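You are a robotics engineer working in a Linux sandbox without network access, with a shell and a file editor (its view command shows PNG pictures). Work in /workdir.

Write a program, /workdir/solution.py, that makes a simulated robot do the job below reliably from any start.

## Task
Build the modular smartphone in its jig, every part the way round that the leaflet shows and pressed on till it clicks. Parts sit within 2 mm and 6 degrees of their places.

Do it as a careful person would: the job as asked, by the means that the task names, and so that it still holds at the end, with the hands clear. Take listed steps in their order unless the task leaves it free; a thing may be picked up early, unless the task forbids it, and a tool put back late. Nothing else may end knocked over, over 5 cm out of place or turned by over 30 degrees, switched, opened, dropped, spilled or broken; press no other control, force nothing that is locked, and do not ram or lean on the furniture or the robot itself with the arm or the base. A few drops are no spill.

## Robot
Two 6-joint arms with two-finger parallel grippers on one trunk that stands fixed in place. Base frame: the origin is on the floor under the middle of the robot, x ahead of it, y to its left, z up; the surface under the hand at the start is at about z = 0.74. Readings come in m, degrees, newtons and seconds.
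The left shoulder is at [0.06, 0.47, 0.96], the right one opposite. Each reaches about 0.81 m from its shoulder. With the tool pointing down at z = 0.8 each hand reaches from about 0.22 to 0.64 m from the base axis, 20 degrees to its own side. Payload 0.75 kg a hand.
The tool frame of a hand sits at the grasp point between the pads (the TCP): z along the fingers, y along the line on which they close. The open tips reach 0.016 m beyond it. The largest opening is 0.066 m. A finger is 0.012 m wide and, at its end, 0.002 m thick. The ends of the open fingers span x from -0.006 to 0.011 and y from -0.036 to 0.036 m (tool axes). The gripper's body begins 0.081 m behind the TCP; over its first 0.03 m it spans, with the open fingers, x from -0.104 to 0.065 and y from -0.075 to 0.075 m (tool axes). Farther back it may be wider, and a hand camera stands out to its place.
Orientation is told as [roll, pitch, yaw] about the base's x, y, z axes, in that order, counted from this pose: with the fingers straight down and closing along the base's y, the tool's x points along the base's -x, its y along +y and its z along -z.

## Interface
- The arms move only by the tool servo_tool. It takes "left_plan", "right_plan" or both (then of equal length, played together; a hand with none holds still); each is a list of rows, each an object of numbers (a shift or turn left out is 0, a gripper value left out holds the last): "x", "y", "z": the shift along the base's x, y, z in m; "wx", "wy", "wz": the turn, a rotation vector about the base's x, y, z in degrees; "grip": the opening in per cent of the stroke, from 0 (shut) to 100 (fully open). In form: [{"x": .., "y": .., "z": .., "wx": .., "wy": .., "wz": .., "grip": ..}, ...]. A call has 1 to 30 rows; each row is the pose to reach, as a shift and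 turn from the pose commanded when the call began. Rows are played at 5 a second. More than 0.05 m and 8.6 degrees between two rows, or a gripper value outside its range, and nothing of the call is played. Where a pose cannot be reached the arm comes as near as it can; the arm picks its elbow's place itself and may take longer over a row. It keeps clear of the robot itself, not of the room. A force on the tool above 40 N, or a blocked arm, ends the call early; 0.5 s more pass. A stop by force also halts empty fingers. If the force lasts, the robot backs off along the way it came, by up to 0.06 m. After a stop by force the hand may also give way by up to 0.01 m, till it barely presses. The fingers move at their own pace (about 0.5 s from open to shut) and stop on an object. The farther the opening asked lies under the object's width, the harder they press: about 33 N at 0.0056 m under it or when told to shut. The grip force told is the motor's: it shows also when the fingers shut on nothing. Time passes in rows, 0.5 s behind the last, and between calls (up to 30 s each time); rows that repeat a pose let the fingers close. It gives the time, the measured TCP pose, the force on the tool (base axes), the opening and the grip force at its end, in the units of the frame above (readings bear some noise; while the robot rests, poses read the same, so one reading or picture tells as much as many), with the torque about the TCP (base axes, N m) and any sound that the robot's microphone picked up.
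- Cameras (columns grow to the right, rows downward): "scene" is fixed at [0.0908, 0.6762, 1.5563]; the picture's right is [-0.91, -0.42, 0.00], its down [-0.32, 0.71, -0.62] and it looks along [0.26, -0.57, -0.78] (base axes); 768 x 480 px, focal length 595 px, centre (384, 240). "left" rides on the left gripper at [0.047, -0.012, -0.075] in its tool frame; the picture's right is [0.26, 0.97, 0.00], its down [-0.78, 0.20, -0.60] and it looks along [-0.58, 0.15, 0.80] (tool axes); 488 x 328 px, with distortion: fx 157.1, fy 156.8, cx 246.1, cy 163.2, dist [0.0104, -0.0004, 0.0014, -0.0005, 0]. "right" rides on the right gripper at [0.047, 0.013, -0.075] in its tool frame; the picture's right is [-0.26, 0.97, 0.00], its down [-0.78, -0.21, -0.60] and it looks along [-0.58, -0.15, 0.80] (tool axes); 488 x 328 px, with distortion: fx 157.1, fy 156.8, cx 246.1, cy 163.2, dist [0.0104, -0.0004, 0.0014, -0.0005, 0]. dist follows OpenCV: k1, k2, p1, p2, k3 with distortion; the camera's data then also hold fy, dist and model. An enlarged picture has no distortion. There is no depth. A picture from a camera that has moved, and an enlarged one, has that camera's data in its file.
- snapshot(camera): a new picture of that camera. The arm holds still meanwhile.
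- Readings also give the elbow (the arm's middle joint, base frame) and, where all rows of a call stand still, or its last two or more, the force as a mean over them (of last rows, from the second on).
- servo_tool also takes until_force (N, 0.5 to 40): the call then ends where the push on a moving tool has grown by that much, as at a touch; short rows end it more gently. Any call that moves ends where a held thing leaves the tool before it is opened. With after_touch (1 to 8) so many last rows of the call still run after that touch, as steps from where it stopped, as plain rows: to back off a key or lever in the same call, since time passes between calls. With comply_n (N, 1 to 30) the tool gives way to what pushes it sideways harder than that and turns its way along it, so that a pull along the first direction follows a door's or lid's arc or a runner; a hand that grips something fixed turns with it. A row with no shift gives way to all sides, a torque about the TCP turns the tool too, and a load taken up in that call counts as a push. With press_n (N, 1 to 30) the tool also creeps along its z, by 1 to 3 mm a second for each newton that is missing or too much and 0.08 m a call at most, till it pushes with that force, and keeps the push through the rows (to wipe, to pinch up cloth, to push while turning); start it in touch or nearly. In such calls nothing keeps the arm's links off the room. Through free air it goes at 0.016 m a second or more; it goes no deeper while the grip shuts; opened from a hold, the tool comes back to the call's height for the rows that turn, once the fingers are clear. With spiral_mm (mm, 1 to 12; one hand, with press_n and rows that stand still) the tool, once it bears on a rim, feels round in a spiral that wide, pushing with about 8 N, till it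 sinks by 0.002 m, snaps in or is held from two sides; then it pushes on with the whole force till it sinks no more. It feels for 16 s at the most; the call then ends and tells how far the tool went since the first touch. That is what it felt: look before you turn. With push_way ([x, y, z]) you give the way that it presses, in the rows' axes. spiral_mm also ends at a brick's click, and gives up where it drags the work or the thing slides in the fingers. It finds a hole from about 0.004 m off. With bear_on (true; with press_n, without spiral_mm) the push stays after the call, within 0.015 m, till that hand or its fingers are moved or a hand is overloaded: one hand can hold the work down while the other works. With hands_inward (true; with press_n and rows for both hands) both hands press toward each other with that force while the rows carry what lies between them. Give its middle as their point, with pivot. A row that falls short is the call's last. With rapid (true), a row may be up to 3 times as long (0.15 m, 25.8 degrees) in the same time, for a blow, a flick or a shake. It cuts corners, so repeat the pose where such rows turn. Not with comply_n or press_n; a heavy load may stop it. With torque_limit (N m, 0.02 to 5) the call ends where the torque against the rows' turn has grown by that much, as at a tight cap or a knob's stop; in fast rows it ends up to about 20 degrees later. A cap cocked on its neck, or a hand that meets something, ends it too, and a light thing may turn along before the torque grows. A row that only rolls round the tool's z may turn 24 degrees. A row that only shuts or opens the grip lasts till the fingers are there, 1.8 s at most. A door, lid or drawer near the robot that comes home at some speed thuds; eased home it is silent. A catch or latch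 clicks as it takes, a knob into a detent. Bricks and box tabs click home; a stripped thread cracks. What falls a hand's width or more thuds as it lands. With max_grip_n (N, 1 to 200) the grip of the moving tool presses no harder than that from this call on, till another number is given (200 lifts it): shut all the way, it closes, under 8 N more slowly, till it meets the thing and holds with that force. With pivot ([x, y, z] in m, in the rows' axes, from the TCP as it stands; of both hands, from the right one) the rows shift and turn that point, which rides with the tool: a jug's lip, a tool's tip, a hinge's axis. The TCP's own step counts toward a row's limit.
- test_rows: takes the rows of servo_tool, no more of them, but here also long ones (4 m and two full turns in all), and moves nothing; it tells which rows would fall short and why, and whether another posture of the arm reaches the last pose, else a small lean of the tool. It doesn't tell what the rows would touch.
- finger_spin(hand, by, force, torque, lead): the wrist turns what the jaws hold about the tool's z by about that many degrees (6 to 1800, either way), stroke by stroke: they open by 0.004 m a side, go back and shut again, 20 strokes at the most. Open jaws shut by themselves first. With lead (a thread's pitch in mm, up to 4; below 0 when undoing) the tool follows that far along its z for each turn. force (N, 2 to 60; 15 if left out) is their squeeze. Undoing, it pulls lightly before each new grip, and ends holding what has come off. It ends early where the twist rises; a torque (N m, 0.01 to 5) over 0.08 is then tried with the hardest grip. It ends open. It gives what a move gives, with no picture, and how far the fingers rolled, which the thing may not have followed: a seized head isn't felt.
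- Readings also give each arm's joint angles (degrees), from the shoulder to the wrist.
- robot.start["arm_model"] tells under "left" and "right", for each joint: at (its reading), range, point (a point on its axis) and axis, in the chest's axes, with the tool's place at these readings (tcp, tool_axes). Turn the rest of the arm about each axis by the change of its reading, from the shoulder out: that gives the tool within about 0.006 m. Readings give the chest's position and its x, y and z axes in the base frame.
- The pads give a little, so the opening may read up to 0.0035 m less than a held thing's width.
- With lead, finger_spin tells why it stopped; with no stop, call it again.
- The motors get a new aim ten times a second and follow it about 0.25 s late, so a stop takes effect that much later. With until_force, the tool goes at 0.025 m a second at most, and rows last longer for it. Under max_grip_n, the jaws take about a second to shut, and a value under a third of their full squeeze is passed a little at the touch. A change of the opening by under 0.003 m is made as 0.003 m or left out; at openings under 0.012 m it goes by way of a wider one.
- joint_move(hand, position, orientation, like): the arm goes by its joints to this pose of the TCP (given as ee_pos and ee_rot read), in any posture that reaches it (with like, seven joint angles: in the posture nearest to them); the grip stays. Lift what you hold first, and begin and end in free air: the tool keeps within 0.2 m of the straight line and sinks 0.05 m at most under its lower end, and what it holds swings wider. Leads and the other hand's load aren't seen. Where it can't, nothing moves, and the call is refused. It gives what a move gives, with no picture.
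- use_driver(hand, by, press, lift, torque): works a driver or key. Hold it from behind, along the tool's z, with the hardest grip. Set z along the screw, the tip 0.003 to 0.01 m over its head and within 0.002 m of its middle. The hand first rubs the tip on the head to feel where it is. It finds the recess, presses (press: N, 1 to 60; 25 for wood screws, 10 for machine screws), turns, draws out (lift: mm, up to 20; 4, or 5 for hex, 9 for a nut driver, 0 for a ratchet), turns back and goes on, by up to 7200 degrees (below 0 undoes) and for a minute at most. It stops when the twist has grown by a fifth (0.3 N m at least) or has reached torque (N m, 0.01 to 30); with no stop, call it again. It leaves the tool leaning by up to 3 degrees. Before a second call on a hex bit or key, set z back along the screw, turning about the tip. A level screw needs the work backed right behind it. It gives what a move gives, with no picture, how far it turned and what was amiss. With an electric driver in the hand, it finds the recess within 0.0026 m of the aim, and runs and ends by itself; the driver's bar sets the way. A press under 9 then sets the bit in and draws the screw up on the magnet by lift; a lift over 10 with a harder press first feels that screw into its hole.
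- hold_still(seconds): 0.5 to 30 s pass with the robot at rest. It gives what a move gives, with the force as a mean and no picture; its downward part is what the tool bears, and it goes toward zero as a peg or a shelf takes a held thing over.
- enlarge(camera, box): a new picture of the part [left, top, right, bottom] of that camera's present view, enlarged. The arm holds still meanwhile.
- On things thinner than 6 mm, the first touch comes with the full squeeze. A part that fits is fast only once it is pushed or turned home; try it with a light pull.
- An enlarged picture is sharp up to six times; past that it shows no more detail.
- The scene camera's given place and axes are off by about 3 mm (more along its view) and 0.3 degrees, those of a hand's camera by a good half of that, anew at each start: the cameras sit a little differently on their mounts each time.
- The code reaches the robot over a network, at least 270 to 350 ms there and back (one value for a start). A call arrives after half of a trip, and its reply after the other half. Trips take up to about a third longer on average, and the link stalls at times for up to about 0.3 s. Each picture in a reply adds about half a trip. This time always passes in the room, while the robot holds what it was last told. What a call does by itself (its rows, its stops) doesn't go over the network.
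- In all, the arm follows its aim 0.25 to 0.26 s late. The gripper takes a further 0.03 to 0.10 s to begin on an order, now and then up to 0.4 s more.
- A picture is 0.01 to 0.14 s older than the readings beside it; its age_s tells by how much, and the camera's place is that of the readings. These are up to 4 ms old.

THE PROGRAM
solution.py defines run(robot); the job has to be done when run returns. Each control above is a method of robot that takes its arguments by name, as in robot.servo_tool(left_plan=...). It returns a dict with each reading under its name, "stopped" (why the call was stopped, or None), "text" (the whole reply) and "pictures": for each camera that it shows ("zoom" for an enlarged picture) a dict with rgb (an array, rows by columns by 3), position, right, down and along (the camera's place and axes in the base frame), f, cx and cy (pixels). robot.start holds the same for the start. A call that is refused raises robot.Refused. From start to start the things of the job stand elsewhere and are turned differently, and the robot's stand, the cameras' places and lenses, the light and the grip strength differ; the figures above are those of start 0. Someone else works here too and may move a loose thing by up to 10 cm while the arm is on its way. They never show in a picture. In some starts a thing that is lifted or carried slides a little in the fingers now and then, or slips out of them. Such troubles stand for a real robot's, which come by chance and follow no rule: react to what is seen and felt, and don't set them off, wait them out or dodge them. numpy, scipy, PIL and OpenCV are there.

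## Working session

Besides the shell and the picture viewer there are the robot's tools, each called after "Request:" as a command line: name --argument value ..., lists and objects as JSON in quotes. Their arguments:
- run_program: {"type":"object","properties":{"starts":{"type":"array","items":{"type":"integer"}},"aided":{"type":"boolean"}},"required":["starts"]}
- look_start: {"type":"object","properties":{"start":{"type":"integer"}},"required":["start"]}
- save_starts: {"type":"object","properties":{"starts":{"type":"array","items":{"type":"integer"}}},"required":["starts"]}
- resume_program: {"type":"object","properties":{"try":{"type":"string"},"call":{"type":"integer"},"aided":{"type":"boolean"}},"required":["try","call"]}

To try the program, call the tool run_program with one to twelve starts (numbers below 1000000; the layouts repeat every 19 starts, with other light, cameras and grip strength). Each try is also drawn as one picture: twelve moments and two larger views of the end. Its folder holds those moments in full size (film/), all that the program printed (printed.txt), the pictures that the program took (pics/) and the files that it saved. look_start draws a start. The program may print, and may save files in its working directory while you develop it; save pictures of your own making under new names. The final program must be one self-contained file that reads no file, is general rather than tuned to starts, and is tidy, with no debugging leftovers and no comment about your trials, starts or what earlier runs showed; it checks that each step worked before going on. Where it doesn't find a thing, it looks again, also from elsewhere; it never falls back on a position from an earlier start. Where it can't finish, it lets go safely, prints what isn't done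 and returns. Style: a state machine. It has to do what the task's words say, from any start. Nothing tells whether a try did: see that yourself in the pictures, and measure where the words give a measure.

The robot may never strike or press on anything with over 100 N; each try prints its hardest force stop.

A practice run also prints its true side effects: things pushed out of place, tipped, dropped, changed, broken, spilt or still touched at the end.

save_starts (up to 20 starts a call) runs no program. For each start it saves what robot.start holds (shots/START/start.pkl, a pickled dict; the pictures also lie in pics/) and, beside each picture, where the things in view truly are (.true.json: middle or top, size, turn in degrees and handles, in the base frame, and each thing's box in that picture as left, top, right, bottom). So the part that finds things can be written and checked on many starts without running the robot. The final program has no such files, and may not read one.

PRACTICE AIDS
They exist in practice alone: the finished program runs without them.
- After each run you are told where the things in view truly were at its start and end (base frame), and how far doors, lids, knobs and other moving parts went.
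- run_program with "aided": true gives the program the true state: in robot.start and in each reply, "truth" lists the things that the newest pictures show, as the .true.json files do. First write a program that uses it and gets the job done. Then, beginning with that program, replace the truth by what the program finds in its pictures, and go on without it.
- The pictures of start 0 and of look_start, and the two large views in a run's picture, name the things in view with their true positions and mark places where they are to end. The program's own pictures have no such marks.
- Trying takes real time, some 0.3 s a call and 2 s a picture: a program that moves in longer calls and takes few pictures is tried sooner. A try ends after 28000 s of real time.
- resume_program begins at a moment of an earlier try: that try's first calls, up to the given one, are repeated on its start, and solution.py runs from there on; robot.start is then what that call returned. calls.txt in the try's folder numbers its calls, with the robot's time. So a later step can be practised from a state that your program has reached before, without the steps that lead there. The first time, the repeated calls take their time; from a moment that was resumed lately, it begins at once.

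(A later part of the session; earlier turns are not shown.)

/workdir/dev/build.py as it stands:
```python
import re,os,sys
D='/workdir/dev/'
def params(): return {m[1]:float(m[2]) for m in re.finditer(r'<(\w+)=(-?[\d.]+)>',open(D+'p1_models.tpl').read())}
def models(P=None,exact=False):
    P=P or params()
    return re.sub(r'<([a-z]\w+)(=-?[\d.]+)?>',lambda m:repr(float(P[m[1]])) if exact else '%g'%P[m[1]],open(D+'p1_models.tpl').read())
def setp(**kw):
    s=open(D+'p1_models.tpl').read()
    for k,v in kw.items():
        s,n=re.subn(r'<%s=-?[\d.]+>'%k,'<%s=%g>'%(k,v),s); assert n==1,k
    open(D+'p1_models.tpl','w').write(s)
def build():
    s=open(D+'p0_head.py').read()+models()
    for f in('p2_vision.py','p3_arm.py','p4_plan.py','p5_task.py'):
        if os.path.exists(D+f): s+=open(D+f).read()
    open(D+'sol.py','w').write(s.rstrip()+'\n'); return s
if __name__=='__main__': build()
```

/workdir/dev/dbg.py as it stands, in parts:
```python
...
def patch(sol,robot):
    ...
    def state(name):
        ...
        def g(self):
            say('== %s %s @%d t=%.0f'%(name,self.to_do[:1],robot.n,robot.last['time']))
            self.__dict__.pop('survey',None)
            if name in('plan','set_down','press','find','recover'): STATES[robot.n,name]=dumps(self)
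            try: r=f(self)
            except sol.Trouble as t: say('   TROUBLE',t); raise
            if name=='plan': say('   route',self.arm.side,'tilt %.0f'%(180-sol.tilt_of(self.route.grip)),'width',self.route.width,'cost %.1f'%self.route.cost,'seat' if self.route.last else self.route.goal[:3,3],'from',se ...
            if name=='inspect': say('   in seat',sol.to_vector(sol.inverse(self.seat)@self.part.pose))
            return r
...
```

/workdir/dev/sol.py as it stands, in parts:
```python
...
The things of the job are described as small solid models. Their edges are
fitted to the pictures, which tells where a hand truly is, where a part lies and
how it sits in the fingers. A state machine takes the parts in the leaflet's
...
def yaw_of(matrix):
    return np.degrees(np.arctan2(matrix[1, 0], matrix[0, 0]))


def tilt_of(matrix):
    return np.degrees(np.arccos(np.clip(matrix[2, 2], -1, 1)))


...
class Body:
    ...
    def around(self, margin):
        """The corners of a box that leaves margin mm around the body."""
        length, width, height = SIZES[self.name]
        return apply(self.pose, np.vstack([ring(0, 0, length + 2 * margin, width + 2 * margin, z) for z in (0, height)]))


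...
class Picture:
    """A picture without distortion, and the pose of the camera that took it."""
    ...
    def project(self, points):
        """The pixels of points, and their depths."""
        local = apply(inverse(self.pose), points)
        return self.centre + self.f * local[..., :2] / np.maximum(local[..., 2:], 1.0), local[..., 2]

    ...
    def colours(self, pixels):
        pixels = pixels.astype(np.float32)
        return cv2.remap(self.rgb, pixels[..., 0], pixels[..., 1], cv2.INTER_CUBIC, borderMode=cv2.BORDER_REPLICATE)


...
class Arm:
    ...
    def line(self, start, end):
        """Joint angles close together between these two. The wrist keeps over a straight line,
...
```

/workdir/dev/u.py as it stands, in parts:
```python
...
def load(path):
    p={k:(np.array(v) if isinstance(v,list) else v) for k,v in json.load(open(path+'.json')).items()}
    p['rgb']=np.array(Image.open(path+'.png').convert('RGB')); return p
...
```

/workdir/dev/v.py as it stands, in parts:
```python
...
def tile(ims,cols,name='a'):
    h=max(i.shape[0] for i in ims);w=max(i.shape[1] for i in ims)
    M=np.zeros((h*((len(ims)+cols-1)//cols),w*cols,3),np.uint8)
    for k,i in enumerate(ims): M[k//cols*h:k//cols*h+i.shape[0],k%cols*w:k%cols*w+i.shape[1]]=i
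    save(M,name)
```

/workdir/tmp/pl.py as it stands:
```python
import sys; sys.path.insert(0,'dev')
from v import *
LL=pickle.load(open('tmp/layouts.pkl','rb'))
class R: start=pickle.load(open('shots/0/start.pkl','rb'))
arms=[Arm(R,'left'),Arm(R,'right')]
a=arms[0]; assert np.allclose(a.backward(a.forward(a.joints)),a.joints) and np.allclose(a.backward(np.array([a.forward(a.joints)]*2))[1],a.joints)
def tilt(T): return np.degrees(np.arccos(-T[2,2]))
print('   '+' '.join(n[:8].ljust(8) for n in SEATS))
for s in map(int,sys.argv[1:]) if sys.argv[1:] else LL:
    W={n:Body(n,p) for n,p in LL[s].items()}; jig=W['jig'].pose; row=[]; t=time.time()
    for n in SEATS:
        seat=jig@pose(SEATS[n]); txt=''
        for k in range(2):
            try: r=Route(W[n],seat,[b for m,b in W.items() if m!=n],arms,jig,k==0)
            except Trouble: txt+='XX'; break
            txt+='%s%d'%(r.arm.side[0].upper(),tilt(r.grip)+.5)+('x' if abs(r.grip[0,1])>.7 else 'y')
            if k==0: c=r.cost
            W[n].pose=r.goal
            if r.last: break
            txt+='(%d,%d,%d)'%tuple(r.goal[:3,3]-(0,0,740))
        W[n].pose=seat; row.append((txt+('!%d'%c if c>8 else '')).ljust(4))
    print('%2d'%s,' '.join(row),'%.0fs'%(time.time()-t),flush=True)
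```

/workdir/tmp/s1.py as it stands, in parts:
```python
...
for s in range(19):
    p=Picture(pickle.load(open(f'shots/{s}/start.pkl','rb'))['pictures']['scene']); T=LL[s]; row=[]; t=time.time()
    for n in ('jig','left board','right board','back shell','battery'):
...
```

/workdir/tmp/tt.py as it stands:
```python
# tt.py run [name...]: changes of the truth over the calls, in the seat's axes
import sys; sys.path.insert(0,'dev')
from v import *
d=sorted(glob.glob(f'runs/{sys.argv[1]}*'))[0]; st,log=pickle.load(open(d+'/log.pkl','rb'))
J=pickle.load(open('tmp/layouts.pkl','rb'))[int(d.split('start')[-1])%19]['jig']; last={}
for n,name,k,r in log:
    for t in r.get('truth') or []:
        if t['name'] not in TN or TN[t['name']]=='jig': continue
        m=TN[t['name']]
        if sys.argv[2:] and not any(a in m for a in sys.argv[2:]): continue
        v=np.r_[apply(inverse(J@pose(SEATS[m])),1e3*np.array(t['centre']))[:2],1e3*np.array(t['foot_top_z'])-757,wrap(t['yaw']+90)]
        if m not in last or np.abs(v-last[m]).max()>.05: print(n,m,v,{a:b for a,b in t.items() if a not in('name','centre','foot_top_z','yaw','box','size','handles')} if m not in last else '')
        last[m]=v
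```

```bash
cd /workdir && grep -v "fit#" runs/024_start3/log.txt | cut -c1-150 | awk 'NR<=150'
```

```text
== plan ['earpiece'] @211 t=429
   route left tilt 0 width 16.0 cost 0.3 seat from [378.06 355.86 752.  ] yaw -75 tilt 0
== pick ['earpiece'] @211 t=429
    L travel @212 (1) [-0.05 -2.92  0.72 -0.21  0.28  0.01] Fz -1.6 open 25.0
    L settle @216 (2) [ 1.05  0.52  0.24 -0.31 -0.16 -0.08] Fz -0.1 open 25.0
    L settle @219 (2) [ 0.8   1.11  0.67 -0.06 -0.07  0.33] Fz -1.1 open 25.0
    L grip @220 (1) [378.47 356.7  754.39] Fz -0.2 open 14.8
== gripping ['earpiece'] @220 t=447
== set_down ['earpiece'] @222 t=450
    L travel @223 (1) [-2.69  2.03  0.06  0.31  0.34  0.14] Fz -1.0 open 14.8
    L settle @226 (1) [ 0.2  -1.45 -0.64  0.19  0.22 -0.09] Fz -0.4 open 14.8
    L land @229 (1) [ 1.48 -0.94 -0.59  0.23 -0.28  0.01] Fz 0.6 open 14.8
    L land @231 (1) [ 1.73 -3.49  0.53 -0.25 -0.19  0.02] Fz -1.5 open 14.8
    L land @233 (1) [ 1.01 -0.36 -0.36  0.15  0.02  0.01] Fz -0.6 open 14.8
    L land @235 (1) [ 0.5  -0.5  -0.55 -0.05 -0.08  0.1 ] Fz -0.3 open 14.8
== release ['earpiece'] @237 t=479
    L grip @238 (1) [423.01 206.55 760.51] Fz -0.5 open 19.8
== inspect ['earpiece'] @239 t=485
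    L travel @240 (1) [ 2.66 -1.12  1.59 -0.19 -0.52  0.16] Fz -0.9 open 34.8
   in seat [0.65 0.46 0.43 0.13 0.69 0.09]
== press ['earpiece'] @242 t=487
    L travel @243 (1) [ 1.31  0.07  1.03  0.11 -0.2  -0.14] Fz 0.5 open 0.0
    L settle @246 (2) [ 0.41 -0.16  0.86  0.3  -0.21 -0.08] Fz -1.0 open 0.0
    L land @247 (1) [-0.14  0.27  0.    0.39 -0.03 -0.11] Fz 0.6 open 0.0
   !! 248 None ['heard: snap']
    L press @249 (2) [421.33 206.06 761.57] Fz -0.6 open 0.0
== inspect ['earpiece'] @250 t=508
    L travel @251 (1) [-0.   -0.1  -0.02  0.05  0.2   0.06] Fz -2.1 open 35.0
   in seat [-0.08  0.19  0.08 -0.11  1.08  0.32]
== advance ['earpiece'] @253 t=510
== plan ['red camera'] @253 t=510
   route left tilt 8 width 9.0 cost 0.8 seat from [323.96 -71.7  752.  ] yaw -86 tilt 0
== pick ['red camera'] @253 t=510
    L travel @254 (1) [ 0.09  1.73 -0.71  0.3   0.12  0.06] Fz 0.2 open 17.9
    L settle @258 (2) [-0.2  -0.32  0.95  0.29  0.87  0.17] Fz -0.3 open 17.9
    L settle @261 (2) [-0.08  1.01  0.58  0.54  0.53 -0.01] Fz 0.0 open 17.9
    L grip @262 (1) [323.97 -71.42 755.7 ] Fz 0.1 open 8.1
== gripping ['red camera'] @262 t=531
== set_down ['red camera'] @264 t=534
    L travel @265 (1) [-1.5  -2.05  1.75 -0.09  0.34 -0.04] Fz -0.2 open 8.1
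    L settle @268 (1) [ 1.49 -0.42 -0.31 -0.42 -0.01  0.28] Fz -0.2 open 8.1
    L land @271 (1) [ 0.23  0.72  0.37  0.12 -0.03 -0.08] Fz -0.6 open 8.1
    L land @275 (1) [-0.67  0.3  -0.33 -0.09 -0.21 -0.12] Fz -0.6 open 8.1
== release ['red camera'] @277 t=556
    L grip @278 (1) [399.4  205.99 761.52] Fz -0.7 open 13.0
== inspect ['red camera'] @279 t=562
    L travel @280 (1) [-0.23  0.85  0.67  0.12 -0.11 -0.05] Fz -0.7 open 35.0
   in seat [ 0.01  0.09  0.75  0.39 -0.35  0.68]
== press ['red camera'] @282 t=564
    L travel @283 (1) [-2.41  1.93 -0.4   0.27  0.07 -0.01] Fz -1.0 open 0.0
    L settle @285 (1) [-1.12  1.23 -0.5   0.28  0.33  0.31] Fz -0.5 open 0.0
    L land @286 (1) [ 1.6  -0.88 -0.29 -0.29 -0.38  0.25] Fz 0.4 open 0.0
    L land @288 (1) [-0.04  0.34 -0.12 -0.   -0.08  0.26] Fz 0.0 open 0.0
   !! 289 None ['heard: snap']
    L press @290 (2) [401.22 205.83 762.45] Fz 0.0 open 0.0
== inspect ['red camera'] @291 t=590
    L travel @292 (1) [ 1.38 -0.73  0.1  -0.12 -0.28 -0.07] Fz -0.7 open 35.0
   in seat [ 0.11  0.24  0.41  0.41 -0.37 -0.54]
== advance ['red camera'] @294 t=592
== plan ['chip shield'] @294 t=592
   route left tilt 0 width 18.0 cost 0.4 seat from [419.59 491.14 752.  ] yaw -75 tilt 0
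== pick ['chip shield'] @294 t=592
    L travel @295 (1) [-2.07 -2.35 -2.28  0.03  0.37 -0.51] Fz -0.5 open 27.0
    L settle @300 (3) [ 0.5  -0.17  0.92 -0.25  0.03  0.68] Fz -0.5 open 27.0
    L settle @304 (3) [-0.33  0.45 -0.35 -0.09  0.42  0.28] Fz -0.2 open 27.0
    L grip @305 (1) [419.28 491.03 752.58] Fz 0.0 open 16.8
== gripping ['chip shield'] @305 t=616
== set_down ['chip shield'] @307 t=619
    L travel @308 (1) [-0.87  1.72 -1.86  0.26  0.32 -0.31] Fz -1.4 open 16.8
    L settle @311 (1) [ 0.33 -0.41 -0.44  0.13 -0.11 -0.36] Fz -1.2 open 16.8
    L land @314 (1) [ 0.05 -0.01  0.2  -0.04 -0.07  0.04] Fz 0.1 open 16.8
== release ['chip shield'] @316 t=634
    L grip @317 (1) [408.   184.42 762.08] Fz -0.8 open 21.8
== inspect ['chip shield'] @318 t=640
    L travel @319 (1) [ 1.19 -0.76  0.19 -0.18 -0.32 -0.06] Fz -1.5 open 34.8
   in seat [-0.14  0.39  0.54 -0.92  0.26 -0.03]
== press ['chip shield'] @321 t=642
    L travel @322 (1) [ 1.83 -0.58  0.96 -0.28 -0.21  0.34] Fz -0.4 open 0.0
    L settle @324 (1) [-0.52 -1.14  0.17  0.06  0.4  -0.07] Fz -1.0 open 0.0
    L land @325 (1) [-0.28  0.31 -0.26  0.49  0.39 -0.32] Fz -0.8 open 0.0
   !! 326 None ['heard: snap']
    L press @327 (2) [406.07 184.34 763.25] Fz 0.2 open 0.0
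== inspect ['chip shield'] @328 t=660
    L travel @329 (1) [-1.09  0.47  0.52 -0.01  0.11  0.05] Fz -0.5 open 35.0
   in seat [-0.07 -0.09  0.28 -1.32 -0.19 -1.12]
== advance ['chip shield'] @331 t=662
== plan ['vibration module'] @331 t=662
   route left tilt 0 width 11.0 cost 0.3 seat from [435.06 433.17 752.  ] yaw -75 tilt 0
== pick ['vibration module'] @331 t=662
    L travel @332 (1) [-0.88 -0.55  0.76  0.18  0.45 -0.32] Fz -0.4 open 20.0
    L settle @335 (1) [-0.24 -1.18  0.24 -0.02 -0.18  0.26] Fz 0.1 open 20.0
    L settle @340 (4) [-0.45  0.02  0.28  0.2  -0.41 -0.48] Fz -1.4 open 20.0
    L grip @341 (1) [435.3  433.52 754.56] Fz -0.0 open 10.1
== gripping ['vibration module'] @341 t=689
== set_down ['vibration module'] @343 t=691
    L travel @344 (1) [-2.32  2.46 -0.26  0.37  0.17 -0.05] Fz -0.2 open 10.1
    L settle @348 (2) [-1.1   0.42  0.27  0.17  0.49 -0.2 ] Fz -0.8 open 10.1
    L land @351 (1) [ 1.03 -0.33 -0.4  -0.17 -0.16 -0.07] Fz 0.7 open 10.1
    L land @353 (1) [ 0.16  1.13 -0.39  0.05  0.33  0.05] Fz -1.5 open 10.1
    L land @355 (1) [ 0.52  0.53 -0.54 -0.04  0.52  0.17] Fz -0.6 open 10.1
== release ['vibration module'] @357 t=720
    L grip @358 (1) [400.45  76.53 760.49] Fz -0.7 open 15.2
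== inspect ['vibration module'] @359 t=726
    L travel @360 (1) [ 0.55 -0.51  1.39 -0.28 -0.21 -0.05] Fz -1.2 open 35.2
   in seat [-0.25  0.7   0.46 -0.97 -0.15  0.09]
== press ['vibration module'] @362 t=728
    L travel @363 (1) [ 0.64 -0.34  2.09 -0.24  0.05  0.24] Fz -0.5 open 0.0
    L settle @365 (1) [-1.01  0.55 -0.76 -0.01  0.8   0.25] Fz -0.9 open 0.0
    L land @366 (1) [ 0.5   0.07  0.13 -0.06  0.45  0.2 ] Fz -0.1 open 0.0
   !! 367 None ['heard: snap']
    L press @368 (2) [400.35  76.22 761.46] Fz -0.5 open 0.0
== inspect ['vibration module'] @369 t=747
    L travel @370 (1) [ 1.77 -1.33  0.58 -0.19 -0.25 -0.06] Fz -0.7 open 35.0
   in seat [ 0.21 -0.04  0.01 -1.03  0.28  1.08]
== advance ['vibration module'] @372 t=749
== plan ['headphone module'] @372 t=749
   route right tilt 0 width 8.0 cost 3.1 [287.52  -8.13 744.24] from [ 333.31 -131.18  752.  ] yaw -86 tilt 0
== pick ['headphone module'] @372 t=749
    L travel @373 (1) [ 0.69  2.58 -1.48  0.06 -0.06  0.04] Fz -0.5 open 35.0
    R travel @374 (1) [-2.8  -3.2  -2.15 -0.49  0.3   0.07] Fz -1.0 open 17.7
    R settle @377 (1) [ 0.46 -0.1  -0.73 -0.69  0.12  0.25] Fz -0.9 open 17.7
    R settle @382 (4) [ 0.14  0.52  0.4  -0.13 -0.3   0.23] Fz -0.7 open 17.7
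    R grip @383 (1) [ 333.75 -131.07  754.06] Fz -0.2 open 7.2
== gripping ['headphone module'] @383 t=778
== set_down ['headphone module'] @385 t=781
    R travel @386 (1) [ 0.37 -1.1   0.47 -0.25  0.1   0.05] Fz -1.0 open 7.2
    R settle @389 (1) [ 0.55 -0.27 -1.47 -0.43 -0.41  0.38] Fz -1.1 open 7.2
    R land @392 (1) [-0.    1.55  0.44  0.16 -0.44 -0.04] Fz -1.1 open 7.2
== release ['headphone module'] @394 t=795
    R grip @395 (1) [287.89  -6.22 747.  ] Fz -0.9 open 12.1
== inspect ['headphone module'] @396 t=800
    R travel @397 (1) [ 0.41  1.21  0.85  0.26 -0.1  -0.03] Fz -0.5 open 35.1
   in seat [  83.63 -159.27  -12.3    -0.27   -0.16  -55.43]
== plan ['headphone module'] @399 t=802
   route left tilt 0 width 14.0 cost 0.3 seat from [287.61  -6.49 744.7 ] yaw -146 tilt 0
== pick ['headphone module'] @399 t=802
    R travel @400 (1) [-1.63 -1.45 -0.44 -0.1   0.14 -0.06] Fz -1.2 open 35.1
    L travel @401 (1) [-2.09  0.13 -0.42  0.46  0.17  0.06] Fz -0.4 open 23.0
    L settle @406 (3) [-0.22  0.59  0.34  0.19 -0.08 -0.12] Fz 0.1 open 23.0
    L settle @408 (1) [-0.08  0.35 -0.37 -0.21 -0.    0.06] Fz 0.5 open 23.0
    L grip @409 (1) [288.03  -7.58 745.43] Fz -0.0 open 12.7
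== gripping ['headphone module'] @409 t=832
== set_down ['headphone module'] @411 t=834
    L travel @412 (1) [-0.26  3.69 -2.62  0.06  0.51  0.  ] Fz -0.4 open 12.7
    L settle @416 (2) [ 1.28  0.04  0.45  0.4  -0.2  -0.17] Fz -0.6 open 12.7
    L land @419 (1) [ 0.23 -0.32 -0.24 -0.12 -0.21  0.21] Fz -0.4 open 12.7
== release ['headphone module'] @421 t=851
    L grip @422 (1) [449.09  76.41 759.39] Fz -0.9 open 17.8
== inspect ['headphone module'] @423 t=857
    L travel @424 (1) [ 0.34 -0.82  2.19 -0.29 -0.21  0.06] Fz -0.8 open 34.8
```

```bash
cd /workdir && time python tmp/pl.py
```

```text
   battery  logic bo silver c gold cam earpiece red came chip shi vibratio headphon socket b card rea speaker  flex str back she lens bez
 0 L12x L0y  L8y  L0x  L0y  R0y(279,-28,4)L0y L0x  L0y  R0x(279,21,0)L4x L0y  L0y  R0x(299,41,0)L0y L12y L0x  L0x  3s
 1 R0x(326,-131,0)L20x L0y  L0x  L0x  L0y  L0y  L0x  L0y  L8y  L0y  L0y  L16y L0y  L0x  L0x  1s
 2 L0x  L0y  L0x  L0x  L0x  L0y  L0y  L0x  L0x  L0y  L0y  L8y  L8y  L0x  L0x  0s
 3 R0x(396,-21,12)L4x L0y  L0x  L0x  L0y  L8y  L0x  L0x  R0y(276,14,4)L0x L0y  L0y  R0x(336,-35,4)L0y L0y  L0y  L0x  3s
 4 L0x  L0y  L12y L0x  L0y  R0x(366,15,4)L0y L0x  L0x  R0y(366,15,4)L0x L0y  L0y  R4y(326,-34,0)L0y L12y L0x  L0x  3s
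 5 R0x(321,-98,0)L12x L0y  L0x  L0x  L0y  L0y  L0y  L0y  L0y  L0y  L0y  L4y  L0y  L0y  L0x  1s
 6 R16x L0y  R0x(265,-44,0)L0x L0x  L0y  R0y(265,-34,0)L0y L0x  L8y  R4y  L12y L8y  R4y  R12y L0y  L0x  2s
 7 R0x(297,-46,0)L4x L0y  R0y(307,-36,0)L0x L4x  L0y  R0y(297,3,0)L0y L0x  L16y R16y L20y L20y R12y R0y(297,-36,0)L8y L8y  L0x  3s
 8 XX   L8y  R0y(337,-67,0)L8x L12x L4y  R0x(337,-57,0)L4y L4y  L4y(337,-57,0)R16y R28x L4y(337,-57,0)R20y L40y!10 R24y R8y(437,2,0)L20y L16y L12x 6s
 9 L16x L0y  L0x  L0x  L0y  L12y L0x  L0y  R0y(289,35,4)L0x L0y  L0y  R0y(309,15,4)L0y L0y  L0x  L0x  2s
10 R12y(401,50,12)L0x L0y  L0x  L0x  L0x  L0y  L0x  L0x  L4y  L0y  L0y  L12y L0y  L0x  L0x  1s
11 R4y(298,63,0)L0x L0y  L4y  L0x  L0y  L20y L0x  L0x  R0x(378,-5,4)L0y L0y  L0y  R0y(308,44,0)L0y L12y L0x  L0x  3s
12 R24y(419,-27,12)L8x!11 L0y  L0x  L0x  L0y  L12y L0y  L0x  R0x(319,32,0)L0y L0y  L0y  R0x(279,-17,4)L0y L12y L0y  L0x  3s
13 R16x L0y  R0y(316,-41,0)L0x L0x  L0y  R0x(346,8,0)L0y L0y  L8y  R4y  L12y L8y  R4y  R12y L0x  L0x  2s
14 R40x(350,185,0)L0x!18 L0y  R0y(310,-34,0)L0x L0x  L0y  R0x(310,-34,0)L0y L0y  L4y  R0x(310,-34,0)L12y L8y  L8y  R0x(300,-44,0)L0y R0y(310,-34,0)L0y L0x  L0x  5s
15 R8x(417,-51,12)L16x L0y  L4x  L0x  L0y  L16y L0x  L0x  R16y L0y  L0y  R16y L12y L0y  L0y  1s
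16 R16x(320,103,0)L0x L0y  L0x  L0x  L0y  L12y L0y  L0y  R0y(340,-5,4)L0x L0y  L0y  R12x(400,4,4)L0y L4y  L0x  L0x  2s
17 R28x(272,179,0)L0x!8 L0y  R0y(342,0,0)L0x L0x  L0y  R0x(342,0,0)L0y L0y  L0y  R16y L0y  L0y  R12y R0y(342,0,0)L0y L0x  L0x  3s
18 R16y(392,50,12)L0x!8 L0y  L0x  L0x  L0y  L0y  L0x  L0x  L4y  L0y  L0y  L12y L0y  L0y  L0y  1s
real	0m44.856s
user	0m44.650s
sys	0m0.312s
```

```bash
cd /workdir && cat dev/v.py && cat > tmp/lv.py <<'E'
import sys; sys.path.insert(0,'dev')
from v import *
LL=pickle.load(open('tmp/layouts.pkl','rb'))
ims=[]
for s in map(int,sys.argv[1:]):
    im=np.full((620,1300,3),255,np.uint8)
    P=lambda p:(int(650-p[1]),int(620-p[0]+50))
    for n,T in LL[s].items():
        b=Body(n,T); c=b.around(0)[:4]
        cv2.polylines(im,[np.array([P(p) for p in c])],True,(255,0,0) if n=='battery' else (0,0,0),2 if n=='battery' else 1)
    for y in(-470,470):
        for r in(560,600): cv2.circle(im,P((60,y)),r,(0,160,0),1)
    cv2.line(im,P((178,-650)),P((178,650)),(0,0,255),1)
    cv2.putText(im,str(s),(20,40),0,1.3,(0,0,0),2)
    b=LL[s]['battery']; print(s,'battery',b[:3,3],'yaw %.0f tilt %.0f'%(yaw_of(b),tilt_of(b)),'jig',LL[s]['jig'][:3,3])
    ims.append(cv2.resize(im,None,fx=.6,fy=.6,interpolation=cv2.INTER_AREA))
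tile(ims,2)
E
python tmp/lv.py 8 14 12 17 18 7
```

```text
import sys; sys.path.insert(0,'/workdir/dev')
import build; build.build()
from sol import *
import pickle,glob,json,time
from u import load,save
np.set_printoptions(precision=2,suppress=True,linewidth=200)
TN={'slim black battery':'battery','green logic board':'logic board','blue socket board':'socket board','large silver camera':'silver camera','gold camera':'gold camera','small red camera':'red camera','grey earpiece':'earpiece','black speaker box':'speaker','white card reader':'card reader','purple headphone module':'headphone module','copper vibration module':'vibration module','chip shield':'chip shield','amber flex strip':'flex strip','orange back shell':'back shell','black lens bezel':'lens bezel','smartphone frame':'jig'}
def truth(things):
    return {TN[t['name']]:flat(t['centre'][0]*1e3,t['centre'][1]*1e3,t['foot_top_z'][0]*1e3+(FLOOR_HEIGHT-14 if 'frame' in t['name'] else 0),t['yaw']) for t in things if t['name'] in TN}
def readpose(r,h): return pose(1e3*np.array(r[h+'_ee_pos']),Rotation.from_euler('xyz',r[h+'_ee_rot'],degrees=True).as_matrix()@np.diag([-1.,1,-1]))
def overlay(p,bodies,others=[],z=2,gamma=.8):
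    im=cv2.resize((255*(p.rgb/255)**gamma).astype(np.uint8),None,fx=z,fy=z,interpolation=cv2.INTER_CUBIC)
    e=Edges(p,bodies,others)
    if len(e.points):
        o,c=e.find(p,e.points,2)
        for q,a,b in zip(p.project(e.points)[0],o,c):
            cv2.circle(im,tuple(np.round(((q+.5)*z-.5)*16).astype(int).tolist()),14,(0,255,0) if abs(a)<1 and b>.3 else (255,0,0),-1,cv2.LINE_AA,4)
    return im
def render(p,bodies):
    W,H=p.size; uv=np.dstack(np.meshgrid(np.arange(W),np.arange(H))).reshape(-1,2).astype(float)
    return Cast(p,uv,bodies).colour.reshape(H,W,3)
def tile(ims,cols,name='a'):
    h=max(i.shape[0] for i in ims);w=max(i.shape[1] for i in ims)
    M=np.zeros((h*((len(ims)+cols-1)//cols),w*cols,3),np.uint8)
    for k,i in enumerate(ims): M[k//cols*h:k//cols*h+i.shape[0],k%cols*w:k%cols*w+i.shape[1]]=i
    save(M,name)
8 battery [ 577. -361.  740.] yaw 75 tilt 0 jig [523.  40. 757.]
14 battery [ 500. -155.  740.] yaw 58 tilt 0 jig [473.  90. 757.]
12 battery [605. -91. 740.] yaw 28 tilt 0 jig [423. 140. 757.]
17 battery [ 468. -167.  752.] yaw 68 tilt 0 jig [423.  90. 757.]
18 battery [551. -51. 740.] yaw -120 tilt 0 jig [373. 240. 757.]
7 battery [ 541. -216.  740.] yaw 72 tilt 0 jig [473.  40. 757.]
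```

View /workdir/tmp/a.png

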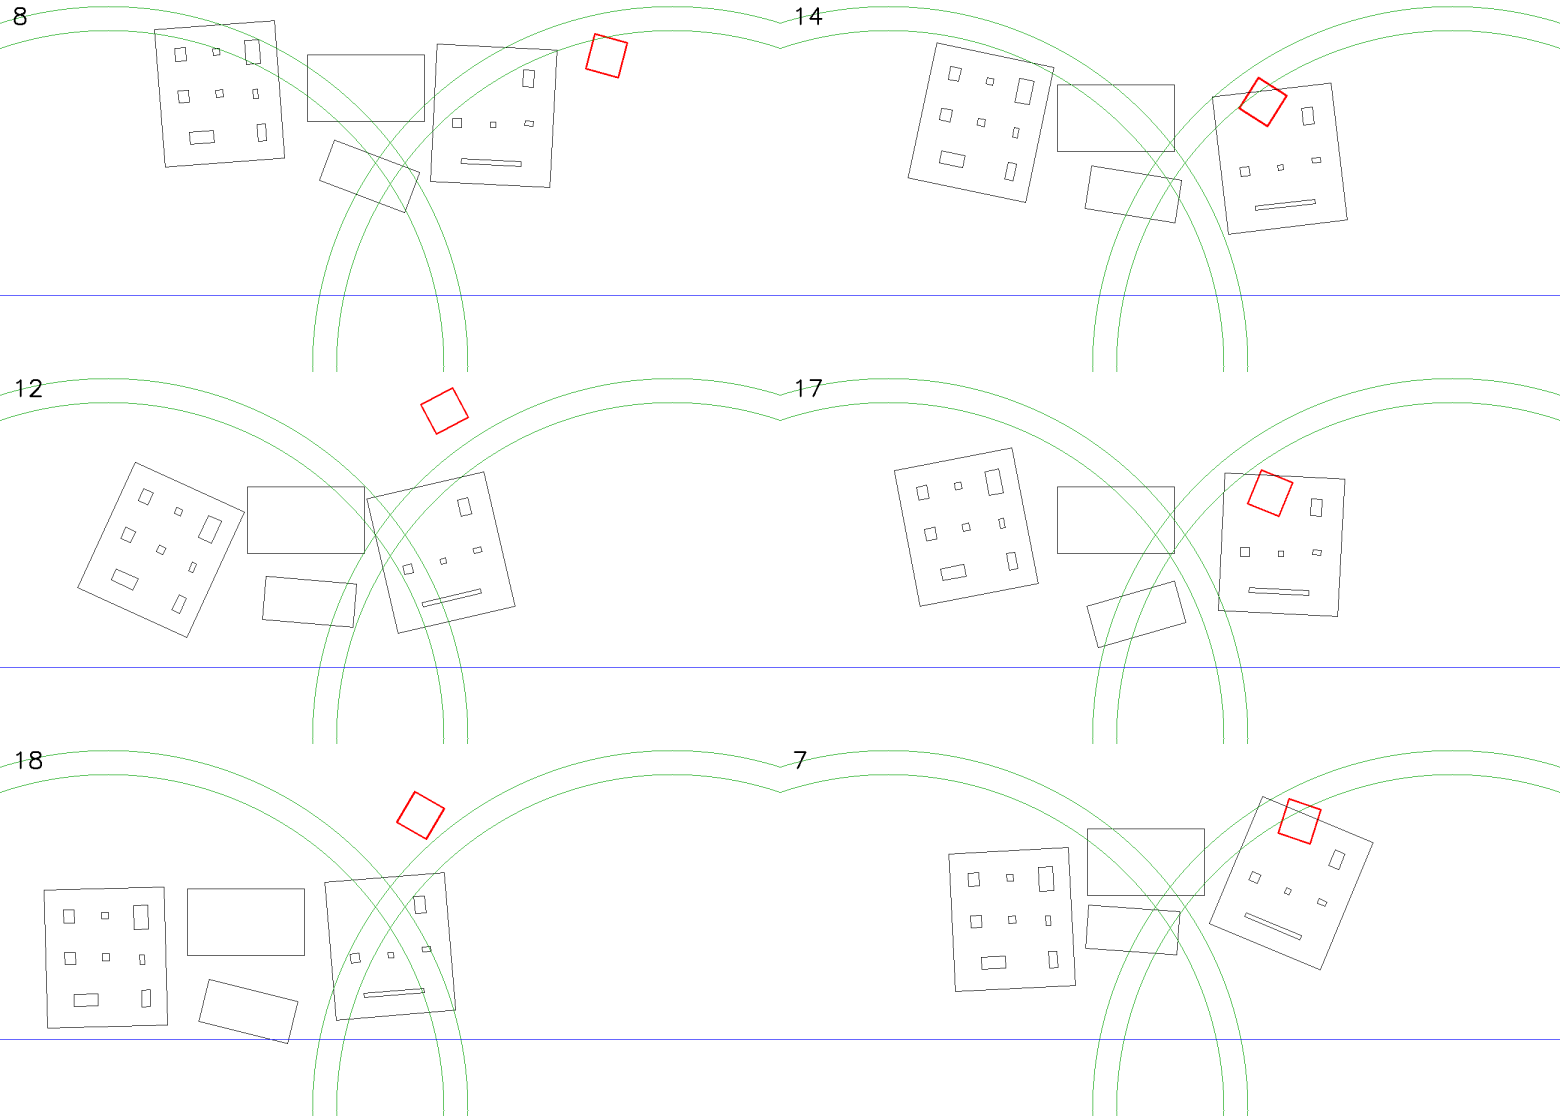

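```bash
cd /workdir && cat > tmp/top.py <<'E'
import sys; sys.path.insert(0,'dev')
from v import *
LL=pickle.load(open('tmp/layouts.pkl','rb'))
ims=[]
for s in map(int,sys.argv[1:]):
    st=pickle.load(open(f'shots/{s}/start.pkl','rb')); p=Picture(st['pictures']['scene'])
    xs,ys=np.meshgrid(np.arange(750,100,-1.5),np.arange(600,-600,-1.5),indexing='ij')
    g=np.dstack([xs,ys,0*xs+740]); im=np.clip(p.colours(p.project(g)[0]),0,255).astype(np.uint8).copy()
    P=lambda p:(int((600-p[1])/1.5),int((750-p[0])/1.5))
    for y in(-470,470): cv2.circle(im,P((60,y)),int(560/1.5),(0,255,0),1)
    j=LL[s]['jig'][:3,3]
    for d in (200,250): cv2.line(im,P((j[0]-d,600)),P((j[0]-d,450)),(255,0,0),1)
    cv2.putText(im,str(s),(20,40),0,1.3,(255,0,255),2); ims.append(im)
tile(ims,2)
E
python tmp/top.py 8 14 17 7 12 3
```

```text
(no output)
```

View /workdir/tmp/a.png

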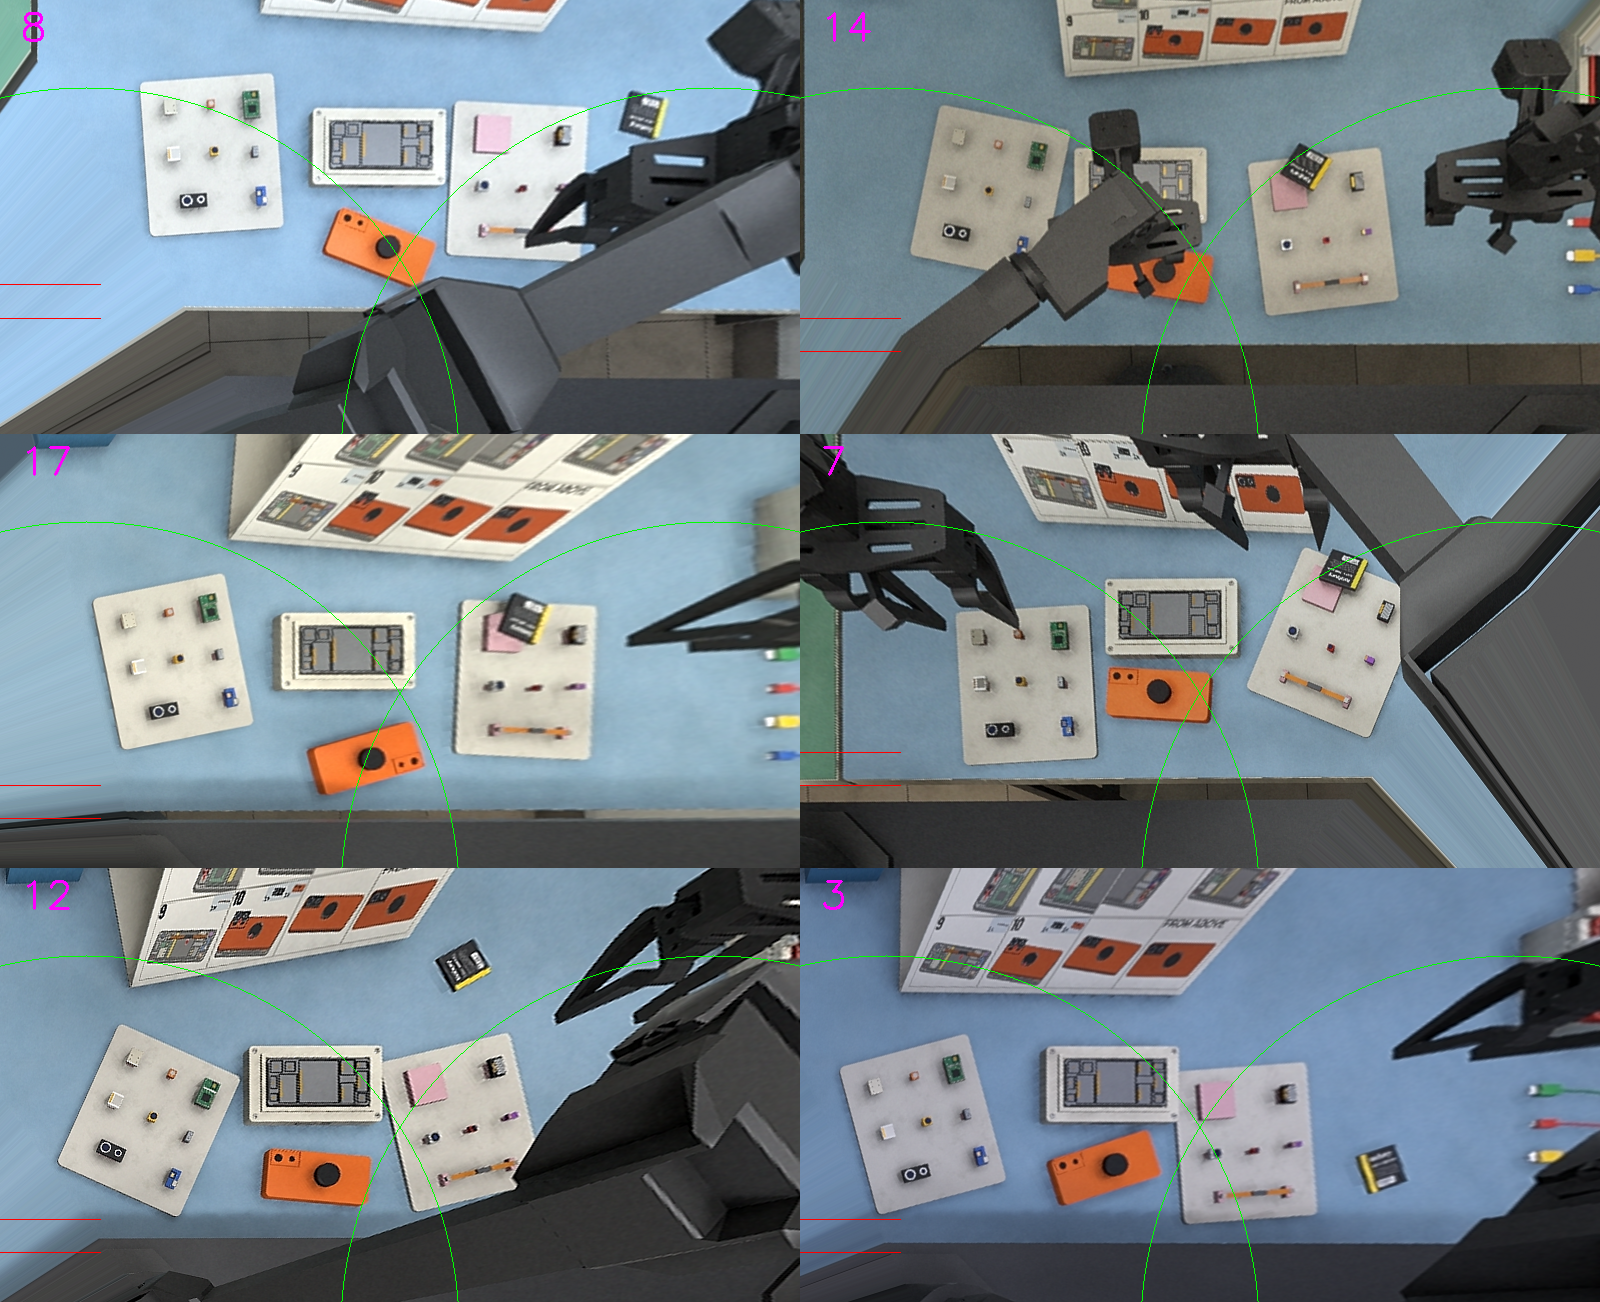

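```bash
cd /workdir && grep -v "fit#" runs/024_start3/log.txt | cut -c1-150 | awk '/plan \[.flex/{f=1} f' ; python tmp/tt.py 024 flex shell bezel | cut -c1-120
```

```text
== plan ['flex strip'] @594 t=1200
   route left tilt 4 width 7.1 cost 1.2 seat from [261.13 -76.29 752.  ] yaw -86 tilt 0
== pick ['flex strip'] @594 t=1200
    L travel @595 (1) [-1.15  1.95 -3.85  0.72  0.15 -0.  ] Fz -0.5 open 16.0
    L settle @598 (1) [ 0.6  -1.16  0.78 -0.32  0.06  0.07] Fz -0.5 open 16.0
    L settle @605 (6) [ 0.17 -0.2  -0.23  0.38  0.33  0.23] Fz -0.8 open 16.0
    L grip @606 (1) [260.49 -77.67 754.91] Fz -0.2 open 6.1
== gripping ['flex strip'] @606 t=1225
== set_down ['flex strip'] @608 t=1228
    L travel @609 (1) [ 0.49  1.29 -2.71 -0.05  0.01 -0.22] Fz -0.3 open 6.1
    L settle @612 (1) [-0.86  0.34 -0.41 -0.22  0.55  0.83] Fz -0.2 open 6.1
    L land @615 (1) [ 0.17  0.12  1.22 -0.02  0.1   0.33] Fz 0.5 open 6.1
== release ['flex strip'] @617 t=1242
    L grip @618 (1) [427.63 128.38 765.24] Fz -0.8 open 11.1
== inspect ['flex strip'] @619 t=1248
    L travel @620 (1) [ 0.16 -1.41  0.31 -0.1   0.18  0.44] Fz -1.2 open 35.1
   in seat [-0.32 -0.22  2.37  0.45  0.22  0.4 ]
== press ['flex strip'] @622 t=1250
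    L travel @623 (1) [-1.05 -0.75  1.33  0.01 -0.08 -0.35] Fz -1.9 open 0.0
    L settle @625 (1) [-0.86  0.91 -1.14  0.48  0.18 -0.52] Fz -1.4 open 0.0
    L land @626 (1) [ 0.72 -0.23 -0.27  0.25 -0.15 -0.46] Fz -0.2 open 0.0
    L press @631 (5) [428.52 180.33 763.42] Fz -1.0 open 0.0
    L travel @633 (1) [ 1.23  2.91 -1.9   0.29  0.09  0.27] Fz -0.8 open 0.0
    L settle @636 (2) [ 0.8  -0.66 -0.08 -0.15  0.06  0.53] Fz -1.9 open 0.0
    L land @637 (1) [-0.64 -0.33  1.26  0.1   0.49  0.54] Fz -0.5 open 0.0
    L press @642 (5) [426.58  79.42 763.56] Fz 0.7 open 0.0
   TROUBLE no click
== recover ['flex strip'] @643 t=1301
    L grip @644 (1) [426.48  79.23 780.03] Fz -0.3 open 6.0
== find ['flex strip'] @645 t=1305
    L travel @646 (1) [ 2.11 -1.46  1.86 -0.53 -0.34  0.23] Fz -0.5 open 66.0
== plan ['flex strip'] @650 t=1307
   route left tilt 0 width 7.1 cost 0.7 seat from [427.54 129.83 761.96] yaw -90 tilt 1
== pick ['flex strip'] @650 t=1307
    L travel @651 (1) [-2.49  0.25 -0.29  0.42 -0.03  0.04] Fz -0.6 open 15.9
    L settle @655 (2) [-0.76  0.07 -0.82 -0.28  0.52  0.19] Fz -0.7 open 15.9
    L settle @658 (2) [-0.18  0.84 -0.3   0.5  -0.2  -0.48] Fz -0.5 open 15.9
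    L grip @659 (1) [425.83 131.11 764.53] Fz -0.1 open 5.9
== gripping ['flex strip'] @659 t=1331
== set_down ['flex strip'] @661 t=1334
    L travel @662 (1) [-1.86  2.43  0.76  0.48  0.28  0.16] Fz 0.4 open 6.1
    L settle @666 (2) [-0.54  0.71  0.4  -0.16  0.4  -0.23] Fz -0.1 open 6.1
    L land @669 (1) [ 0.78 -0.35  1.11 -0.08 -0.07 -0.29] Fz 1.8 open 5.9
   !! 671 None ['heard: snap']
    L land @671 (1) [-0.21 -0.23  0.04  0.12  0.32 -0.17] Fz -0.5 open 5.9
== release ['flex strip'] @673 t=1353
    L grip @674 (1) [428.14 129.88 764.07] Fz -0.9 open 10.8
== inspect ['flex strip'] @675 t=1359
    L travel @676 (1) [ 0.54 -0.57 -0.1  -0.19 -0.21  0.03] Fz -0.3 open 34.8
   in seat [ 0.02  0.05  1.13 -0.17  0.2  -0.25]
== advance ['flex strip'] @678 t=1360
== plan ['back shell'] @678 t=1360
   route left tilt 0 width 34 cost 0.3 seat from [300.71 144.31 740.08] yaw -73 tilt 0
== pick ['back shell'] @678 t=1360
    L travel @679 (1) [ 0.33  1.19 -0.15  0.32 -0.06 -0.24] Fz -1.3 open 42.8
    L settle @683 (2) [-1.35  0.36 -1.21  0.21  0.39  0.31] Fz -0.3 open 42.8
    L settle @688 (4) [0.16 0.29 0.34 0.47 0.29 0.2 ] Fz -1.1 open 42.8
    L grip @689 (1) [300.85 140.53 755.11] Fz -0.2 open 32.2
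== gripping ['back shell'] @689 t=1384
== set_down ['back shell'] @691 t=1387
    L travel @692 (1) [-1.68  2.19 -1.35  0.25  0.26  0.23] Fz -0.6 open 32.2
    L settle @695 (1) [ 0.01 -0.38  0.13 -0.29  0.05  0.3 ] Fz -1.0 open 32.2
    L land @698 (1) [ 0.24 -0.25  1.12 -0.13  0.01  0.24] Fz -0.2 open 32.2
== release ['back shell'] @700 t=1401
    L grip @701 (1) [424.82 132.94 776.1 ] Fz -0.1 open 38.4
== inspect ['back shell'] @702 t=1407
    L travel @703 (1) [ 2.55 -2.64  3.12 -0.58 -0.59  0.13] Fz 0.0 open 38.4
   in seat [ 0.36  0.2   1.33 -0.99  0.16  0.13]
== press ['back shell'] @705 t=1409
    L travel @706 (1) [-0.37 -1.82 -0.42  0.02 -0.15 -0.14] Fz -0.9 open 0.0
    L settle @708 (1) [ 0.38 -0.31  0.93  0.32 -0.35 -0.22] Fz -1.5 open 0.0
    L land @709 (1) [-0.46 -0.35  0.53  0.45 -0.08 -0.14] Fz 0.2 open 0.0
   !! 711 None ['heard: snap']
    L press @712 (3) [422.2  133.78 778.69] Fz -0.1 open 0.0
== inspect ['back shell'] @713 t=1429
    L travel @714 (1) [ 0.14  0.39  0.67 -0.03 -0.1  -0.06] Fz 0.1 open 35.0
   in seat [ 0.81 -0.56  0.68  0.01 -0.37 -0.06]
== advance ['back shell'] @716 t=1431
== plan ['lens bezel'] @716 t=1431
   route left tilt 0 width 40.0 cost 0.4 seat from [290.77 430.9  752.  ] yaw -75 tilt 0
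== pick ['lens bezel'] @716 t=1431
    L travel @717 (1) [ 1.39 -0.67  1.01  0.05 -0.09 -0.06] Fz -0.7 open 49.0
    L settle @720 (1) [-0.35  1.09 -0.73  0.21 -0.23 -0.68] Fz -0.6 open 49.0
    L settle @725 (4) [-0.44 -0.21 -0.45 -0.1  -0.07 -0.27] Fz -1.4 open 49.0
    L grip @726 (1) [289.1  430.66 752.83] Fz -0.2 open 38.7
== gripping ['lens bezel'] @726 t=1453
== set_down ['lens bezel'] @728 t=1456
    L travel @729 (1) [-2.85 -0.44 -0.37  0.33  0.13 -0.22] Fz 0.0 open 38.7
    L settle @732 (1) [ 0.37  0.86 -0.79  0.27  0.18 -0.78] Fz -1.1 open 38.7
    L land @735 (1) [ 0.36  0.38  1.84 -0.43  0.22 -0.25] Fz 0.5 open 38.7
== release ['lens bezel'] @737 t=1471
    L grip @738 (1) [445.71 191.26 770.71] Fz 0.2 open 43.8
== inspect ['lens bezel'] @739 t=1477
    L travel @740 (1) [ 0.13  0.43 -0.23  0.02 -0.11 -0.06] Fz 0.4 open 43.8
   in seat [-0.22 -0.55  2.42 -0.26 -0.62 -0.42]
== press ['lens bezel'] @742 t=1479
    L travel @743 (1) [ 1.47  1.85  0.6  -0.11  0.23  0.34] Fz 0.4 open 0.0
    L settle @745 (1) [-0.8   0.39  0.81 -0.22  0.74  0.84] Fz 0.0 open 0.0
    L land @746 (1) [ 1.42 -1.4   0.9  -0.61  0.29  0.59] Fz 0.1 open 0.0
    L land @748 (1) [ 0.57 -0.56  0.95 -0.35  0.64 -0.09] Fz -0.9 open 0.0
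   !! 751 None ['heard: snap']
    L press @752 (4) [445.89 190.53 772.4 ] Fz -0.1 open 0.0
== inspect ['lens bezel'] @753 t=1506
    L travel @754 (1) [-0.59  0.88 -0.24  0.17  0.02 -0.26] Fz -1.0 open 35.0
   in seat [-0.04 -0.22  1.26 -0.38 -0.69 -0.62]
== advance ['lens bezel'] @756 t=1508
== finish [] @756 t=1508
    L travel @757 (1) [-0.09 -1.52 -0.88 -0.16 -0.2  -0.12] Fz -0.4 open 35.0
212 flex strip [ 204.5 -165.8   -5.     1.     4. ] {'tilt': 0}
212 back shell [  -6. -123.  -17.    5.   17.] {'tilt': 0}
212 lens bezel [-240. -155.   -5.   -1.   15.] {'tilt': 0}
606 flex strip [ 204.5 -166.8   -5.     1.     4. ] 
607 flex strip [ 204.5 -166.8    7.    13.     5. ] 
609 flex strip [-2.5  0.2 25.  32.   0. ] 
612 flex strip [-0.5 -0.8 11.  18.   1. ] 
615 flex strip [-0.5  0.2  6.  12.   0. ] 
617 flex strip [-0.5  0.2  6.  13.   0. ] 
618 flex strip [-0.5  0.2  6.  11.   0. ] 
626 flex strip [-0.5  0.2  5.  16.   0. ] 
627 flex strip [ 0.5  0.2  4.  13.   0. ] 
629 flex strip [ 0.5  0.2  4.  12.   0. ] 
631 flex strip [ 0.5  1.2  4.  20.   0. ] 
632 flex strip [ 0.5  0.2  6.  11.   0. ] 
637 flex strip [-0.5  0.2  6.  11.  -1. ] 
638 flex strip [-0.5  0.2  5.  14.  -1. ] 
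639 flex strip [-0.5  0.2  4.  20.  -1. ] 
640 flex strip [-0.5  0.2  4.  18.  -1. ] 
641 flex strip [-0.5  0.2  4.  13.   0. ] 
642 flex strip [ 0.5  1.2  4.  21.  -1. ] 
643 flex strip [-0.5  0.2  6.  11.   0. ] 
659 flex strip [-0.5  0.2  6.  12.   0. ] 
660 flex strip [-0.5 -0.8 16.  22.   0. ] 
662 flex strip [-2.5 -1.8 28.  35.   0. ] 
664 flex strip [-2.5 -0.8 28.  35.   0. ] 
665 flex strip [ 0.5  0.2  8.  16.   0. ] 
666 flex strip [-1.5 -0.8 11.  18.   0. ] 
669 flex strip [ 0.5  1.2  5.  11.   0. ] 
670 flex strip [-0.5  0.2  8.  14.   0. ] 
671 flex strip [ 0.5  0.2  4.  10.   0. ] 
673 flex strip [ 0.5  0.2  4.  11.   0. ] 
674 flex strip [ 0.5  0.2  4.  10.   0. ] 
690 back shell [  -4. -123.   -6.   18.   18.] 
692 back shell [-2. -2. 25. 47.  0.] 
693 back shell [-2. -2. 25. 48.  0.] 
694 back shell [-2. -1. 25. 48.  0.] 
695 back shell [ 1.  0. 10. 33.  0.] 
698 back shell [ 0.  0.  1. 29.  0.] 
700 back shell [ 1.  0.  2. 29.  0.] 
701 back shell [ 0.  0.  2. 24.  0.] 
711 back shell [ 0.  0.  1. 23.  0.] 
726 lens bezel [-240. -157.   -5.    0.   15.] 
727 lens bezel [-240. -157.    7.   12.   15.] 
729 lens bezel [-1. -4. 35. 40.  0.] 
732 lens bezel [ 0.  0. 18. 23. -1.] 
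734 lens bezel [ 0.  0. 19. 24. -1.] 
735 lens bezel [ 0.  1. 14. 18.  0.] 
736 lens bezel [ 1.  1. 14. 18.  0.] 
738 lens bezel [ 0.  0. 13. 18.  0.] 
746 lens bezel [ 0.  0. 13. 18. -1.] 
748 lens bezel [ 0.  0. 13. 18.  0.] 
749 lens bezel [ 0.  0. 13. 18. -1.] 
750 lens bezel [ 0.  0. 12. 18.  0.] 
751 lens bezel [ 0.  0. 12. 16.  0.] 
752 lens bezel [ 0.  0. 12. 17.  0.] 
```

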